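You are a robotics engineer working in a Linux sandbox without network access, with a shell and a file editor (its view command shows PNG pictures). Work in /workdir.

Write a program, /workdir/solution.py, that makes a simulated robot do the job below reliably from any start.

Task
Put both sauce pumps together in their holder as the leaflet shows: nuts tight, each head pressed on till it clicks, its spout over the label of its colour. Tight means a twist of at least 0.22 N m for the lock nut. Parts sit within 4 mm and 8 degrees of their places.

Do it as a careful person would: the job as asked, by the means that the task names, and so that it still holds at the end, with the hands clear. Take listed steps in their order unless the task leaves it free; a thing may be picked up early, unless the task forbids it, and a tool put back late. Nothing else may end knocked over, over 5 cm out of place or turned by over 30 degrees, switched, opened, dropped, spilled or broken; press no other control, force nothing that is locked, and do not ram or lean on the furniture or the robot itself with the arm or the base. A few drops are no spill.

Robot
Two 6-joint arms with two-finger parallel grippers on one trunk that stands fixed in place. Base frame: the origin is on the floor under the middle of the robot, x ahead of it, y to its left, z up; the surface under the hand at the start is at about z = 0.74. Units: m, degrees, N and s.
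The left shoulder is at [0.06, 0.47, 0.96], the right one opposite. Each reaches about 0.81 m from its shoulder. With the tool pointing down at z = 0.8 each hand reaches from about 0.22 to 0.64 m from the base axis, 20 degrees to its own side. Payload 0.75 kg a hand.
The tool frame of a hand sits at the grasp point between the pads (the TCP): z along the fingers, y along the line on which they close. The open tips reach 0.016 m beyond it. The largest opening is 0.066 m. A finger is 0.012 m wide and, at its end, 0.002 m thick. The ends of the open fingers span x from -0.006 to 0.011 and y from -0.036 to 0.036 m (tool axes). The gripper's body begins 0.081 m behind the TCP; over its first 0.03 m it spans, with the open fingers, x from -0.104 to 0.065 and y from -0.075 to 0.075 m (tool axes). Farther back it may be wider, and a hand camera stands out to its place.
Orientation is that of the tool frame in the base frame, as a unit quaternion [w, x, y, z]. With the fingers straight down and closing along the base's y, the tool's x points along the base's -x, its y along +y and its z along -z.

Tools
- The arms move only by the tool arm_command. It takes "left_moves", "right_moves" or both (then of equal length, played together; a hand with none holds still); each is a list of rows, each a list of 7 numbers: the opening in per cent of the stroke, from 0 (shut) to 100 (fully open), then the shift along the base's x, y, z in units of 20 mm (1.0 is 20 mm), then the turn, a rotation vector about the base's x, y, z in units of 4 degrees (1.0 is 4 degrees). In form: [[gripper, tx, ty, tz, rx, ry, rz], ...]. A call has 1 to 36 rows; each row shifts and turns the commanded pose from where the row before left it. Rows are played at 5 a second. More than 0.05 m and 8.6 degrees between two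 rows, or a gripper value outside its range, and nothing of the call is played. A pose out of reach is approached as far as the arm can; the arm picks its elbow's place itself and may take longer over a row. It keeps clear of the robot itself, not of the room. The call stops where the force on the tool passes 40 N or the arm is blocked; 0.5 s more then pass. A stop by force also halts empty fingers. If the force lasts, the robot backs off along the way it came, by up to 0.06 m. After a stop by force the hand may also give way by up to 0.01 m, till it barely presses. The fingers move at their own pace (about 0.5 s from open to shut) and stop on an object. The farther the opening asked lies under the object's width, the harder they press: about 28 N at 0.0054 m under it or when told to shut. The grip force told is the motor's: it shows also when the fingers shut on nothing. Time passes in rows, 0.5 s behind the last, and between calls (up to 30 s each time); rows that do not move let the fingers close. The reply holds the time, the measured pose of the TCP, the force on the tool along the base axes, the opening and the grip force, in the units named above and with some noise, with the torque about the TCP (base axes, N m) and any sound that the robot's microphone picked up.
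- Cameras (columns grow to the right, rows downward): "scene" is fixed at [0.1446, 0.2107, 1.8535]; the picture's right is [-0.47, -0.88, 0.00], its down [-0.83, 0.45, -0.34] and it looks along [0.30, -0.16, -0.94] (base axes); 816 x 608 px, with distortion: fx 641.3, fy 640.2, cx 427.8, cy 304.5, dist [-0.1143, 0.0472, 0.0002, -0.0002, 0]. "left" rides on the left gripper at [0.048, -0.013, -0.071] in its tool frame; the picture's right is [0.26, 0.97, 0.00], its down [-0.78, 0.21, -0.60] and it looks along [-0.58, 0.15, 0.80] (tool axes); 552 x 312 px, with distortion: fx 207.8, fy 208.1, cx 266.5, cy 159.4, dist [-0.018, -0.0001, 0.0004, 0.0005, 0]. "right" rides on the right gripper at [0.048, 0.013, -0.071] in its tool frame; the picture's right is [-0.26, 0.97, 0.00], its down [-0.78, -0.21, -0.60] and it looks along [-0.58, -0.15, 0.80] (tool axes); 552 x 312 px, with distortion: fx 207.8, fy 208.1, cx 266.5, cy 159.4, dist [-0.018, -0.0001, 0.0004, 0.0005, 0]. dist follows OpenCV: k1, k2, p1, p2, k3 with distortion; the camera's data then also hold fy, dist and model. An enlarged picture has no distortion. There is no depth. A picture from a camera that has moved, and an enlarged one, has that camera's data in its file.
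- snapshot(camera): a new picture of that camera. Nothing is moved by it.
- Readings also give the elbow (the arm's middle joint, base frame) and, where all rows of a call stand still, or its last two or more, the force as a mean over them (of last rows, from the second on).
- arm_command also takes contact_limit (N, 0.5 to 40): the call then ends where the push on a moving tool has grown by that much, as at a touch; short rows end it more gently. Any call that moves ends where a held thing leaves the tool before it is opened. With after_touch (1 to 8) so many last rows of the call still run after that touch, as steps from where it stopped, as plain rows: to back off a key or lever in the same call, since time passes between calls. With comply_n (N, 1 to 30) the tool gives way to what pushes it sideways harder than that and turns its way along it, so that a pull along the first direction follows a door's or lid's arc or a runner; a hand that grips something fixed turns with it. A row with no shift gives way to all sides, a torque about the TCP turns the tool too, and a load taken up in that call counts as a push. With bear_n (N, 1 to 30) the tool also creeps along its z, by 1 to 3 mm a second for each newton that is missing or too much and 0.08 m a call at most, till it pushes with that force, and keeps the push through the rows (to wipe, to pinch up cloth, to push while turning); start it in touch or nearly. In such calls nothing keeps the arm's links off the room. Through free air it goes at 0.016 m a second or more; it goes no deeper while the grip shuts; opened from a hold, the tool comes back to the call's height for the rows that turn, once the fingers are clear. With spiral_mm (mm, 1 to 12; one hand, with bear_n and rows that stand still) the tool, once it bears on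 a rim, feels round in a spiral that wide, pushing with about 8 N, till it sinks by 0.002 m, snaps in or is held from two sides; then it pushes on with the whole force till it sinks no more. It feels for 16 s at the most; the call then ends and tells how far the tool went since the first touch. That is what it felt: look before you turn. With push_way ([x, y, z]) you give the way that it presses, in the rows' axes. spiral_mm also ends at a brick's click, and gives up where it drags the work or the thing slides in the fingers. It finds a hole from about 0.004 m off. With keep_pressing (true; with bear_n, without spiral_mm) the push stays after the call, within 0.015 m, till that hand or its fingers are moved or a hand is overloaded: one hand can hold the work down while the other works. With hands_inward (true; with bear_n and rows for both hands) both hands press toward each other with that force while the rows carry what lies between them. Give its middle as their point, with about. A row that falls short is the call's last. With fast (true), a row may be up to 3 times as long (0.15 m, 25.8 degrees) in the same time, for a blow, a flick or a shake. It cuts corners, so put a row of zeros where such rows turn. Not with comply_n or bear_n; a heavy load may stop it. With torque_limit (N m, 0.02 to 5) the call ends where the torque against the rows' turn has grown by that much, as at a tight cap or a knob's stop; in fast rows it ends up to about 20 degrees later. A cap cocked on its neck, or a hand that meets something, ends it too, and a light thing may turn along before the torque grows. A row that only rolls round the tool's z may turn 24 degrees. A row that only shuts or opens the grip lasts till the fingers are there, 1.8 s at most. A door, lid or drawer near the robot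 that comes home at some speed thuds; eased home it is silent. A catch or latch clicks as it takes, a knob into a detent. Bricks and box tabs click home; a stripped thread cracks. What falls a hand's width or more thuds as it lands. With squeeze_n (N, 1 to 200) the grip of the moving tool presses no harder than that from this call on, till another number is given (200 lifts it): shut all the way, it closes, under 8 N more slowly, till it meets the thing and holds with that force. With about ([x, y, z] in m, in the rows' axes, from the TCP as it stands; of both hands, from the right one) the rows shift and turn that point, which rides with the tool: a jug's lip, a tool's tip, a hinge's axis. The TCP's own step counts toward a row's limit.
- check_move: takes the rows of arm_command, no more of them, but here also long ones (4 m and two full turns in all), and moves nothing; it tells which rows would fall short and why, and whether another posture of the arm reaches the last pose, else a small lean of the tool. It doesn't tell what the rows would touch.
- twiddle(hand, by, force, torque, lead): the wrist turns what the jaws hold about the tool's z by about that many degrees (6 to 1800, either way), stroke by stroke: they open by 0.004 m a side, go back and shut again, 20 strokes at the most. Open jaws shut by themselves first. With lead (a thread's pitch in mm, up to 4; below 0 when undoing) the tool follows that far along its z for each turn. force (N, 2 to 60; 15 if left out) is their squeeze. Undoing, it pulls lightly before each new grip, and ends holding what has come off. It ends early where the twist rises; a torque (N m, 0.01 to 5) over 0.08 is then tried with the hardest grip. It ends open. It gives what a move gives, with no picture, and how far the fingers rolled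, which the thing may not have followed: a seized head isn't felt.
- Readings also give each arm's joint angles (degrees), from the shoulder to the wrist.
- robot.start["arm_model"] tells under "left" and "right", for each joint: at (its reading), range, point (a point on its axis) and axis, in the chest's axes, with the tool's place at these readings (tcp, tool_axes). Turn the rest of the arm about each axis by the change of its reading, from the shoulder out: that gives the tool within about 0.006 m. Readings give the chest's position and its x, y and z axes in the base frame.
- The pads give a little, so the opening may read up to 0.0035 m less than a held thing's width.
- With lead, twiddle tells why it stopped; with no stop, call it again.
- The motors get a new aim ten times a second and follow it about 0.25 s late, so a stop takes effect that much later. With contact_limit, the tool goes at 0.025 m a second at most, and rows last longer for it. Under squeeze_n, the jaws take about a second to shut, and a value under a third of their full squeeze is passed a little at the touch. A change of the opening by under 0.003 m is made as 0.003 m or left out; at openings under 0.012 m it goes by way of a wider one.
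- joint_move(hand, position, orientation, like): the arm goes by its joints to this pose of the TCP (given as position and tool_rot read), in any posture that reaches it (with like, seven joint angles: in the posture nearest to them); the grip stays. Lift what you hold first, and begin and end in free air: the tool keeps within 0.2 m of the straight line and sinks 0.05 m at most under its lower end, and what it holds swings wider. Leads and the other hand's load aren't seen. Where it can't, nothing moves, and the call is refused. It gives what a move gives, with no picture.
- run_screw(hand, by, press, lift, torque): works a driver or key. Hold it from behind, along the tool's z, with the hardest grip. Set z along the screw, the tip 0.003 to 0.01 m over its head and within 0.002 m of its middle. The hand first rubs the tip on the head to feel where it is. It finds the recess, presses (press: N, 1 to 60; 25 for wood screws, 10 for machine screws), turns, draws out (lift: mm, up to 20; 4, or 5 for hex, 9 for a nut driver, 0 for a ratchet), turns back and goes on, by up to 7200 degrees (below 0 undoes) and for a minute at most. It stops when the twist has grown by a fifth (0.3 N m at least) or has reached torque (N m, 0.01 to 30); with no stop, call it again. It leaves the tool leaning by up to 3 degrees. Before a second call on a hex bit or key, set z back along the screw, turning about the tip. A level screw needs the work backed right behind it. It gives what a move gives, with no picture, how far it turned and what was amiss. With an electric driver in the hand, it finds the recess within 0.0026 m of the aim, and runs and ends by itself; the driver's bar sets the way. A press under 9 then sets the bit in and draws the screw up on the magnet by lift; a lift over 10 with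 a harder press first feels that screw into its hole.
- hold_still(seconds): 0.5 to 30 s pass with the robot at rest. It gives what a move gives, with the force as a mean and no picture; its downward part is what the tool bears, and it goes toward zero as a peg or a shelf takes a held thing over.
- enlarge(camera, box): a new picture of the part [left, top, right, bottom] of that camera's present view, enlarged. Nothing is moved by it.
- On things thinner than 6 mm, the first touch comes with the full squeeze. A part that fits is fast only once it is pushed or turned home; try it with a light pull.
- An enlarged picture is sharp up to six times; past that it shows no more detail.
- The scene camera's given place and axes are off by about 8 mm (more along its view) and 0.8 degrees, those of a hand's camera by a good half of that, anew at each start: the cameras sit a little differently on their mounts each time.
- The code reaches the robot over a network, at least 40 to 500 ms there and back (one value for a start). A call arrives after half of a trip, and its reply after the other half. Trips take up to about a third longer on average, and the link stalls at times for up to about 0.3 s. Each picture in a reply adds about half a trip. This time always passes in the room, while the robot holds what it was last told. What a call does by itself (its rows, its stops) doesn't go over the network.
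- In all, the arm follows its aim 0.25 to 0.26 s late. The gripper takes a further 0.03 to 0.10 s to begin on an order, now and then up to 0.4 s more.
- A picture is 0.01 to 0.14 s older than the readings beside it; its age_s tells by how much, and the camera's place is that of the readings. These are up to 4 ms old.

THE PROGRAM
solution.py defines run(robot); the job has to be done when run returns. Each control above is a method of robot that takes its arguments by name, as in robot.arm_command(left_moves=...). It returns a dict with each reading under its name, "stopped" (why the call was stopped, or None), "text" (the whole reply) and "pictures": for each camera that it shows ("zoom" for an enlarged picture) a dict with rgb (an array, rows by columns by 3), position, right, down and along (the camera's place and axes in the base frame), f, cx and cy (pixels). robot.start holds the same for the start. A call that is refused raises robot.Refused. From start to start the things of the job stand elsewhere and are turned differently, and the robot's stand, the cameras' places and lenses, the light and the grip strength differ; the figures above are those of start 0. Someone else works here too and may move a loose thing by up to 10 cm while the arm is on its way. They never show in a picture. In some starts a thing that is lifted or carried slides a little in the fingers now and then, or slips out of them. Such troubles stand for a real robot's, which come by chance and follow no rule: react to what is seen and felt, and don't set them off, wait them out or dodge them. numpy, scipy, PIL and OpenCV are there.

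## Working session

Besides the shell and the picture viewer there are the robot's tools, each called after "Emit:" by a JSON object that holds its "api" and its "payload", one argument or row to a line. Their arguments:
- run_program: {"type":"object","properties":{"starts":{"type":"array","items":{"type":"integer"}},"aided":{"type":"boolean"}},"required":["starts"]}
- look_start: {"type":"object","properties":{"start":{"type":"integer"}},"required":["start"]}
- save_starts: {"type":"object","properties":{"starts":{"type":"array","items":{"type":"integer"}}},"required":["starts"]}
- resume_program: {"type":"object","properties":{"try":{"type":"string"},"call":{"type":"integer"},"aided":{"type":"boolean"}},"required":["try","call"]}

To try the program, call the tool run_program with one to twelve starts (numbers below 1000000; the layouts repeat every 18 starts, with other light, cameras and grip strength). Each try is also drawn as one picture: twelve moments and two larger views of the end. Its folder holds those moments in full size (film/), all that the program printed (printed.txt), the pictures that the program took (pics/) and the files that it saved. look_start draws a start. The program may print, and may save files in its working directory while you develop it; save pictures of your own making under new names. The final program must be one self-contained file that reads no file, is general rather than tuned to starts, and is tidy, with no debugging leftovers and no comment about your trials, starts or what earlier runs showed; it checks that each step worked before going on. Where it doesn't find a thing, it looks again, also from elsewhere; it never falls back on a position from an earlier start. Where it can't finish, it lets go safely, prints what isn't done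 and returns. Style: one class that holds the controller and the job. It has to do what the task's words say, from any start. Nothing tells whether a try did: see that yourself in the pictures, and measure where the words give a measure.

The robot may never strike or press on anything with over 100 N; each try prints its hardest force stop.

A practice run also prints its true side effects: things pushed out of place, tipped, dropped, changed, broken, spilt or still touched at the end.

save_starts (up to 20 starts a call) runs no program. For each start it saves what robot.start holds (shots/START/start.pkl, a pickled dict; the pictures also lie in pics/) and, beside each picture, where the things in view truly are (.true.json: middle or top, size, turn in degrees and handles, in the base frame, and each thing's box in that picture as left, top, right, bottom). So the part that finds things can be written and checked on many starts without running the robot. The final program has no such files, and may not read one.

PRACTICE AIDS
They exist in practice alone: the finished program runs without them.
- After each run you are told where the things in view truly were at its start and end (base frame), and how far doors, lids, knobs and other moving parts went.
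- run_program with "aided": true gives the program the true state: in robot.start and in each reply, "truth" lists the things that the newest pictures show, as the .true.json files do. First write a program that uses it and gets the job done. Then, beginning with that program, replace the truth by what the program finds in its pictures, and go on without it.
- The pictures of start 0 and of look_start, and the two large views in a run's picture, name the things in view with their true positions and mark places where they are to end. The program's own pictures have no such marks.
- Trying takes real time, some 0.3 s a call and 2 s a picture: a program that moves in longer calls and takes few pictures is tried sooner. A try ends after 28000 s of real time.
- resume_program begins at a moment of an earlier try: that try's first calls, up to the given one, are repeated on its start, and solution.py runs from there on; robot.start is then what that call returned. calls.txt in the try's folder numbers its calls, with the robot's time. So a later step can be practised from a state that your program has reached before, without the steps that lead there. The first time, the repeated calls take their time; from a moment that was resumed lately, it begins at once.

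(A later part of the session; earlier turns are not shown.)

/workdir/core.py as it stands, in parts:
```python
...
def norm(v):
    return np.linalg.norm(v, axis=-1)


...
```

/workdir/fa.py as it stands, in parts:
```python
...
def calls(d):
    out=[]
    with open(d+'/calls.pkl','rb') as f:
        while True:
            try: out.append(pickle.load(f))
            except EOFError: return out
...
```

```bash
cd /workdir; cat > fi.py <<'E'
import fa, numpy as np, glob, sys, re
np.set_printoptions(precision=1, suppress=True, linewidth=200)
mx={}
for d in sorted(glob.glob('runs/'+sys.argv[1]+'_*')):
    C=fa.calls(d); prev={}
    for n,k,kw,r,st in C:
        for name in('left','right'):
            p=np.array(r[name+'_position'])*1000; q=np.array(r[name+'_joint angles'])
            m=mx.setdefault(name,[q.copy(),q.copy()]); m[0]=np.minimum(m[0],q); m[1]=np.maximum(m[1],q)
            rows=kw.get(name+'_moves')
            if rows is not None and name in prev and 'bear' not in st and 'enter' not in st and not r['stopped']:
                e=np.array(rows)[:,1:4].sum(0)*20-(p-prev[name])
                if np.linalg.norm(e)>22: print(d[-3:],n,name,st[-5:-2],e,q,[l for l in r['text'].split('\n') if not re.match(r'(t:|left_|right_|chest)',l)])
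            prev[name]=p
print(mx)
E
python3 fi.py 029 | cut -c1-260 | tail -40
```

```text
181 447 right ['park', 'travel', 'glide'] [  0.7  -1.2 -22.5] [ 17.3 -20.8   0.  114.5  -4.2  76.5  21.7] ["right joints allow a turn about the tool's z of: [150.0, -190.0]"]
181 737 right ['bring', 'travel', 'glide'] [-3.  -1.7 26.3] [60.2 44.1  0.  42.1 -0.2 54.3  2.7] ["right joints allow a turn about the tool's z of: [170.0, -170.0]"]
181 874 left ['assemble', 'push_holder_back', 'glide'] [ 40.  -14.   -3.9] [ 75.5  21.6   0.  125.5 -86.9  33.6 127.7] ["left hand out of reach, approached as far as the arm can: row 1 (row 1: the arm would meet the robot's body; short by 0.006 m and 1.0 degre
189 308 right ['back_off', 'rise', 'glide'] [ 5.  17.3 56.3] [ 58.7  42.4   0.   60.4 -10.1  50.1   9.7] ["right joints allow a turn about the tool's z of: [160.0, -180.0]"]
189 323 right ['assemble', 'fit_part', 'back_off'] [10.9  3.  26.5] [56.3 41.6  0.  68.  -0.9 35.3 -5.9] ["right joints allow a turn about the tool's z of: [180.0, -170.0]"]
189 324 right ['back_off', 'rise', 'glide'] [-4.2 13.8 21.1] [55.7 40.9  0.  67.1 -0.4 42.1 -4.7] ["right joints allow a turn about the tool's z of: [180.0, -170.0]"]
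{'left': [array([  -9.9,  -38.3,    0. ,   26. , -112.9,   13.2, -120.5]), array([ 89.2,  49.5,   0. , 145.5,  80.8,  93.4, 136.1])], 'right': [array([ -33.8,  -35. ,    0. ,   26.7,  -86.9,   14.5, -155.5]), array([ 88.3,  61.1,   0. , 157.4,  86.9, 101.7, 14
```

```bash
cd /workdir; cat mk.sh; wc src/*.py
```

```text
#!/bin/bash
cd /workdir
if [ "$1" = final ]; then cat src/a_geom.py src/b_shapes.py src/c_vision.py src/d_ctl.py src/e_job.py src/e2_job.py src/f_run.py > solution.py
else cat src/a_geom.py src/b_shapes.py src/c_vision.py src/d_ctl.py src/e_job.py src/e2_job.py src/dev.py > core.py; cat core.py src/${1:-x}.py > solution.py; fi
python3 -c "import ast;ast.parse(open('solution.py').read())"
   182    805   5390 src/a_geom.py
   239   1703  11425 src/b_shapes.py
   231   1586  11475 src/c_vision.py
   479   3242  25436 src/d_ctl.py
    86    617   5333 src/dev.py
   622   3881  34387 src/e2_job.py
   119    744   6686 src/e_job.py
     4      3     47 src/f_run.py
    28    166   1516 src/fr.py
     5     26    331 src/sv.py
     7     13    152 src/x.py
  2002  12786 102178 total
```

```bash
cd /workdir; cat src/a_geom.py src/b_shapes.py
```

```text
"""Put two sauce pumps together in their holder.

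The hand cameras fit edge models of the parts. One Kalman filter holds the parts' poses together
with what is wrong in the arms' readings and in the cameras' mounts. The left hand sets in jars
and covers, the right hand everything else. Lengths are in metres and angles in radians.
"""
from functools import lru_cache
from itertools import groupby, product
from types import SimpleNamespace as Record

import cv2
import numpy as np
from scipy.linalg import block_diag
from scipy.spatial.transform import Rotation

DEG = np.pi / 180
UP = np.array([0., 0., 1.])
JOINTS = [0, 1, 3, 4, 5, 6]
STIFFNESS, DROOP = np.array([43, 265, 255, 10.4, 37, 10.4]), .57
TABLE, TRAY = .74, .745
SEEN = .6


# ---------------------------------------------------------------- geometry

def turn(vector):
    return Rotation.from_rotvec(vector).as_matrix()


def pose(p=(0, 0, 0), R=None, yaw=0.):
    T = np.eye(4)
    T[:3, :3] = turn(UP * yaw) if R is None else R
    T[:3, 3] = p
    return T


def inv(T):
    return pose(-T[:3, :3].T @ T[:3, 3], T[:3, :3].T)


def apply(T, P):
    return np.asarray(P, float) @ T[:3, :3].T + T[:3, 3]


def norm(v):
    return np.linalg.norm(v, axis=-1)


def unit(v):
    return v / np.maximum(norm(v), 1e-12)[..., None]


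def wrap(angle, period=2 * np.pi):
    return (angle + period / 2) % period - period / 2


def heading(angle):
    return np.stack([np.cos(angle), np.sin(angle), 0 * angle], -1)


def bearing(v):
    return np.arctan2(v[1], v[0])


def lean(T):
    """How far the frame's z is from upright."""
    return np.arccos(np.clip(T[2, 2], -1, 1))


def raised(T, height):
    return pose(UP * height) @ T


def small(step):
    """The motion made of the shift step[:3] and the turn step[3:]."""
    return pose(step[:3], turn(step[3:]))


def about(pivot, step):
    """The same, turning about pivot."""
    return pose(pivot) @ small(step) @ pose(-pivot)


def gap(T, F):
    """The shift and turn that take the frame F to T."""
    return np.r_[T[:3, 3] - F[:3, 3], Rotation.from_matrix(T[:3, :3] @ F[:3, :3].T).as_rotvec()]


def between(A, B, s):
    return about(A[:3, 3], s * gap(B, A)) @ A


def lever(T, pivot):
    """Takes a small motion in the frame T to the same motion in base axes about pivot."""
    R = T[:3, :3]
    return np.block([[R, np.cross(R.T, pivot - T[:3, 3]).T], [np.zeros((3, 3)), R]])


def aimed(point, yaw, tilt, depth=0.):
    """The tool pose that points down, tilted toward yaw, with point that far beyond its TCP."""
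    R = turn(UP * yaw) @ turn([0, np.pi - tilt, 0])
    return pose(np.asarray(point, float) - depth * R[:, 2], R)


def facing(G):
    """The yaw of such a tool pose."""
    return bearing(G[:3, 1]) - np.pi / 2


def eased(n):
    """n steps up to 1, short at both ends."""
    s = np.arange(1, n + 1) / n
    return s * s * (3 - 2 * s)


def widened(points, margin):
    return (points[:, None] + margin * np.r_[np.eye(3), -np.eye(3)]).reshape(-1, 3)


def best(options):
    """Of pairs of a cost and a choice, the cheapest choice."""
    return min(options, key=lambda option: option[0])[1]


# ---------------------------------------------------------------- the arms

def chain(arm, q):
    """The tool pose at the joint angles q, with a point on each joint's axis and the axes."""
    M, points, axes = np.eye(4), [], []
    for point, axis, R in zip(arm.points, arm.axes, turn(arm.axes * (q - arm.rest)[:, None])):
        points.append(apply(M, point))
        axes.append(M[:3, :3] @ axis)
        M = M @ pose(point - R @ point, R)
    return M @ arm.tool, np.array(points), np.array(axes)


def jacobian(points, axes, pivot):
    return np.c_[np.cross(axes, pivot - points), axes].T


def solve(arm, T, q):
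    """Joint angles near q that give the tool pose T."""
    for _ in range(20):
        F, points, axes = chain(arm, q)
        J, miss = jacobian(points, axes, F[:3, 3]), gap(T, F)
        if norm(miss) < 1e-6:
            break
        step = np.linalg.solve(J.T @ J + 1e-6 * np.eye(6), J.T @ miss)
        q = q + step / max(1, abs(step).max() / .3)
    return q


def loads(arm, q):
    """Roughly the torque of the arm's own weight on each joint."""
    T, points, axes = chain(arm, q)
    weights = ((points[1:3].mean(0), 8, 2), (points[[2, 4]].mean(0), 7, 4), (apply(T, [0, 0, -.11]), 9, 6))
    return sum(-w * jacobian(points, axes, at)[2] * (np.arange(6) < carriers) for at, w, carriers in weights)


def command(arm, q):
    """The pose to ask for so that the arm, drooping under its weight, gets to the joint angles q."""
    return chain(arm, q - DROOP * loads(arm, q) / STIFFNESS)[0]


def friction(arm, q):
    """By how much the command has to lead each joint before it moves."""
    return (np.array([.19, .47, .37, .2, .3, .24]) + .051 * abs(loads(arm, q)) * (np.arange(6) == 1)) * DEG


def stretch(arm, T):
    """How far the wrist is from the shoulder at the tool pose T."""
    return norm(apply(T, [0, 0, -.2]) - arm.points[1])


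def wrist_bend(arm, T):
    """The sines of how far the tool at T is bent down from the line of the forearm, and aside."""
    out = apply(T, [0, 0, -.2]) - arm.points[1]
    slope = np.arcsin(unit(out)[2]) - np.arccos(min(norm(out) / .606, 1))
    ahead = unit(out * [1, 1, 0])
    return np.array([ahead * np.sin(slope) - UP * np.cos(slope), np.cross(UP, ahead)]) @ T[:3, 2]


# ---------------------------------------------------------------- models of the parts
# A model is a list of pieces. Wires give edges: a sharp edge has no radius, a round rod shows two
# outlines. Solids hide what is behind them, bulk is only in the way. Spots have a known colour.

def wire(points, tangents, radius=0.):
    points = np.array(points, float)
    return [('wire', np.c_[points, unit(np.broadcast_to(tangents, points.shape)), np.full(len(points), radius)])]


def line(a, b, radius=0., spacing=.006):
    a, b = np.array(a, float), np.array(b, float)
    n = max(2, int(norm(b - a) / spacing))
    return wire(a + np.outer((np.arange(n) + .5) / n, b - a), b - a, radius)


def frame(x, y0, y1, z, shift=0., spacing=.006, trim=0., radius=0.):
    corners = np.array([(shift - x, y0, z), (shift + x, y0, z), (shift + x, y1, z), (shift - x, y1, z)])
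    sides = zip(corners, np.roll(corners, 1, 0))
    return sum((line(a + trim * unit(b - a), b - trim * unit(b - a), radius, spacing) for a, b in sides), [])


def square(half, z, shift=0., **options):
    return frame(half, -half, half, z, shift, **options)


def ring(radius, z, n=32):
    a = np.arange(n) * 2 * np.pi / n
    return wire(radius * heading(a) + UP * z, heading(a + np.pi / 2))


def block(x0, x1, y0, y1, z0, z1):
    return [('solid', np.c_[np.r_[np.eye(3), -np.eye(3)], [x1, y1, z1, -x0, -y0, -z0]])]


def rod(radius, z0, z1, spacing=.005):
    sides = np.c_[heading(np.arange(20) * np.pi / 10), np.full(20, .985 * radius)]
    outline = line(UP * z0, UP * z1, radius, spacing) if spacing else []
    return outline + [('solid', np.r_[sides, [[0, 0, 1, z1], [0, 0, -1, -z0]]])]


def spots(colour, radius, z, n=8):
    return [(colour, radius * heading(np.arange(n) * 2 * np.pi / n) + UP * z)]


def bulk(pieces):
    return [('bulk', data) for _, data in pieces]


def model(pieces, period=0., big=False, sunk=0., rough=.00015, plain=1., wiry=False):
    """The part looks the same after a turn of period; one without a period is round.

    A stand on the tray may hide it up to the height sunk. Its edges are true to about rough,
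    and the share plain of them can be made out. Of a wiry part only the outline counts."""
    def of(*kinds):
        return [data for kind, data in pieces if kind in kinds]
    wires = np.concatenate([np.zeros((0, 7)), *of('wire')])
    return Record(wires=wires, extent=norm(wires[:, :3]).max(initial=.016), solids=of('solid'), balls=of('ball'),
                  bulk=of('solid', 'bulk'), period=period, big=big, sunk=sunk, rough=rough, plain=plain, wiry=wiry,
                  spots=[piece for piece in pieces if piece[0] not in ('wire', 'solid', 'ball', 'bulk')])


def holder_model():
    pieces = frame(.122, -.0615, .0615, .095) + frame(.122, -.1155, -.0615, .012)
    pieces += frame(.122, -.1155, .0615, 0, spacing=.012) + block(-.122, .122, -.1155, .0615, 0, .012)
    pieces += block(-.122, .122, .047, .0615, 0, .095) + block(-.122, .122, -.0615, -.047, 0, .095)
    pieces += block(-.013, .013, -.06, .06, 0, .095)
    for side in (-1, 1):
        pieces += square(.047, .095, .06 * side) + block(*sorted((.107 * side, .122 * side)), -.06, .06, 0, .095)
        for y in (-.0615, .0615):
            pieces += line((.122 * side, y, .012), (.122 * side, y, .095), 0, .008)
    return model(pieces, 2 * np.pi, big=True, rough=.0003)


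def jar_model():
    pieces = square(.044, .1088, trim=.004, radius=.0013) + square(.0435, 0, trim=.005)
    pieces += block(-.047, .047, -.047, .047, .106, .1086)
    for corner in heading(np.arange(1, 8, 2) * np.pi / 4) * 2 ** .5:
        pieces += line(.0405 * corner + UP * .003, .0423 * corner + UP * .108, .003, .01)
    sides = np.c_[heading(np.arange(8) * np.pi / 4)[:, :2], [-.0164, -.0232] * 4, [.0435, .0603] * 4]
    pieces += [('solid', np.r_[sides, [[0, 0, 1, .108], [0, 0, -1, 0]]])]
    return model(pieces + spots('pale', .04, .11) + spots('pale', .04, .03), np.pi / 2, big=True, rough=.0003)


def cover_model():
    pieces = square(.0485, .012) + square(.0485, .0086) + block(-.0485, .0485, -.0485, .0485, .0086, .012)
    pieces += ring(.021, .03) + ring(.0176, .0307) + rod(.021, .012, .0303, .004) + block(-.041, .041, -.041, .041, 0, .01)
    return model(pieces + spots('pale', .038, .012), np.pi / 2, big=True, rough=.0002)


def head_model(colour):
    pieces = ring(.0193, .014) + ring(.0193, .0235) + ring(.0155, .0278) + ring(.013, 0, 24)
    pieces += rod(.0193, .014, .0235, .003) + rod(.0155, .0235, .0278, 0) + rod(.013, 0, .014, .003)
    pieces += line((.023, 0, .0188), (.066, 0, .017), .0049, .003) + line((.0805, 0, .012), (.0835, 0, .004), .0049, .003)
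    pieces += spots(colour, .012, .027) + [(colour, np.linspace((.025, 0, .018), (.075, 0, .016), 8))]
    return model(pieces + bulk(block(0, .088, -.005, .005, .002, .024)), 2 * np.pi)


@lru_cache
def spring_model(phase, held=False):
    """A spring as seen from near by, its wire beginning at the bearing phase.

    It stands over a peg or, when held, bends so that only its lowest turns are of use."""
    def point(t):
        return .0111 * heading(phase + 2 * np.pi * t) + UP * np.clip(.0075 * t - .00375, .0006, .059)[:, None]
    t = (np.arange(48 if held else 108) + .5) / 12
    pieces = wire(point(t), point(t + .01) - point(t), .00095) + ([] if held else rod(.009, 0, .025, 0))
    return model(pieces + bulk(rod(.012, 0, .06, 0)) + MODELS['spring'].spots, rough=.0002, plain=.87)


def finger_lines(width, side):
    """Corners of a finger's tip and the ways its four edges run back from there, in the tool frame."""
    tip = np.array([[-2.45, 0, 18.3], [7.35, 0, 18.3], [7.35, 2.4, 18.3], [-2.45, 2.4, 18.3]]) / 1000
    back = np.array([[-.358, .097, -1], [.193, .097, -1], [.193, .437, -1], [-.358, .437, -1]])
    return (tip + [0, width / 2, 0]) * [1, side, 1], back * [1, side, 1]


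def finger_hulls(width):
    """Corners of the convex pieces that make up the fingers."""
    hulls = []
    for side in (-1, 1):
        tip, back = finger_lines(width, side)
        knuckle = [(x, side * (width / 2 + y), z) for x, z in ((.0195, -.034), (.021, -.058)) for y in (.008, .036)]
        hulls += [np.r_[tip, tip + .075 * back], np.r_[knuckle, tip + .045 * back, tip + .075 * back]]
    return hulls


def fingers_model(width):
    pieces = []
    for side in (-1, 1):
        tip, back = finger_lines(width, side)
        pieces += line(tip[0], tip[1], 0, .0012)
        for i in (0, 2):
            pieces += line(tip[i] + .002 * back[i], tip[i] + .04 * back[i], 0, .002)
    return model(pieces)


MODELS = {
    'holder': holder_model(),
    'jar': jar_model(),
    'cover': cover_model(),
    'barrel': model(ring(.0205, .126) + ring(.0205, .117) + ring(.0125, .1257) + rod(.016, .005, .117, .008) + rod(.013, 0, .005, 0)
                    + rod(.0205, .117, .126, .003) + spots('pale', .0175, .126) + spots('black', .004, .126), sunk=.016),
    'ball': model([('ball', (.008, .008))] + spots('orange', .003, .01) + bulk(rod(.008, 0, .016, 0))),
    'spring': model(ring(.012, .0595, 24) + ring(.012, .0005, 24) + rod(.012, .001, .059, .003)
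                    + spots('pale', .009, .04) + spots('pale', .009, .02), rough=.0004, wiry=True),
    'plunger': model(ring(.0125, .017, 20) + ring(.005, .1, 10) + rod(.0125, 0, .017, .004) + rod(.005, .017, .1)
                     + spots('pale', .009, .017) + [('pale', np.linspace(UP * .02, UP * .1, 8))], sunk=.01),
    'nut': model(ring(.0257, .025) + ring(.026, 0) + rod(.026, 0, .025, .004) + spots('black', .018, .025)),
    'collar': model(ring(.011, .0134, 24) + ring(.011, 0, 24) + ring(.0054, .0132, 12) + rod(.011, 0, .0134, .003)
                    + spots('green', .008, .014)),
    'red head': head_model('red'),
    'yellow head': head_model('yellow'),
}
LABELS = {x: np.array([(x + dx, -.062, z) for dx in np.linspace(-.03, .03, 7) for z in (.055, .065, .075)]) for x in (-.06, .06)}
DRIP_TRAY = model(frame(.122, -.1155, -.0615, .012) + line((-.122, -.1155, 0), (.122, -.1155, 0)))


@lru_cache
def hand_points(width):
    """Points on the outside of a hand, in its tool frame."""
    points = []
    for side in (-1, 1):
        tip, back = finger_lines(width, side)
        for s in (0, .008, .016, .025, .035, .05, .065, .08):
            corners = tip + s * back
            points += [corners, (corners + np.roll(corners, 1, 0)) / 2]
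    body = np.meshgrid(np.linspace(-.104, .04, 8), np.linspace(-.075, .075, 9), [-.081, -.11, -.15])
    camera = np.meshgrid([.045, .066], [-.023, 0, .023], [-.068, -.09])
    return np.concatenate(points + [np.stack(grid, -1).reshape(-1, 3) for grid in (body, camera)])


def shape_points(shape):
    return outline(shape, np.array([1., 0, 0]))[0]


def clearance(P, bodies):
    """Roughly how near the points come to the bodies, up to 0.05."""
    least = .05
    for shape, T in bodies:
        near = apply(inv(T), P[norm(P - T[:3, 3]) < shape.extent + .05])
        for planes in shape.bulk if len(near) else ():
            least = (near @ planes[:, :3].T - planes[:, 3]).max(1).min(initial=least)
    return least


def outline(shape, eye):
    """Points and tangents of the model's edges as seen from eye, all in its own frame."""
    P, D, r = shape.wires[:, :3], shape.wires[:, 3:6], shape.wires[:, 6:]
    for radius, z in shape.balls:
        view = unit(eye - UP * z)
        flat = unit(np.cross(view, [.3, .5, .1]))
        a = np.arange(16)[:, None] * np.pi / 16
        P, D = np.tile(UP * z, (16, 1)), flat * np.cos(a) + np.cross(view, flat) * np.sin(a)
        r = np.full((16, 1), radius)
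    toward = eye - P - ((eye - P) * D).sum(1, keepdims=True) * D
    k = np.minimum(r / np.maximum(norm(toward), 1e-6)[:, None], 1)
    middle, aside = P + r * k * unit(toward), r * np.sqrt(1 - k * k) * np.cross(D, unit(toward))
    thick = r[:, 0] > 0
    return np.r_[middle + aside, (middle - aside)[thick]], np.r_[D, D[thick]]


def hidden(shape, P, eye):
    """Which points lie behind the model's solids, all in its own frame."""
    covered = np.zeros(len(P), bool)
    for planes in shape.solids:
        a, b = (X @ planes[:, :3].T - planes[:, 3] + .0004 for X in (P, eye))
        s = a / np.where(a == b, 1, a - b)
        enter, leave = np.where((a > 0) & (b <= 0), s, 0).max(1), np.where((a <= 0) & (b > 0), s, 1).min(1)
        covered |= (enter < leave) & ~((a > 0) & (b > 0)).any(1)
    return covered


def unhidden(P, eye, bodies):
    keep = np.ones(len(P), bool)
    for shape, T in bodies:
        back = inv(T)
        keep[keep] = ~hidden(shape, apply(back, P[keep]), apply(back, eye))
    return keep


def in_the_way(shape, T, P, eye):
    """Whether the model at T hides any of the points."""
    ray = P.mean(0) - eye
    aside = T[:3, 3] - eye - ray * np.clip((T[:3, 3] - eye) @ ray / (ray @ ray), 0, 1)
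    return norm(aside) < shape.extent + norm(P - P.mean(0)).max() and not unhidden(P, eye, [(shape, T)]).all()


def edges(shape, T, eye, others=(), floor=-1.):
    """The edges of the model at T that show from eye, above the height floor in its own frame."""
    own_eye = apply(inv(T), eye)
    P, D = outline(shape, own_eye)
    keep = P[:, 2] >= floor
    if shape.wiry:
        keep &= (P[:, 2] < P[:, 2].max()) | (((own_eye - P) * P)[:, :2].sum(1) < 0)
    P, D = apply(T, P[keep]), D[keep] @ T[:3, :3].T
    keep = unhidden(P, eye, [(shape, T), *others])
    return P[keep], D[keep]
```

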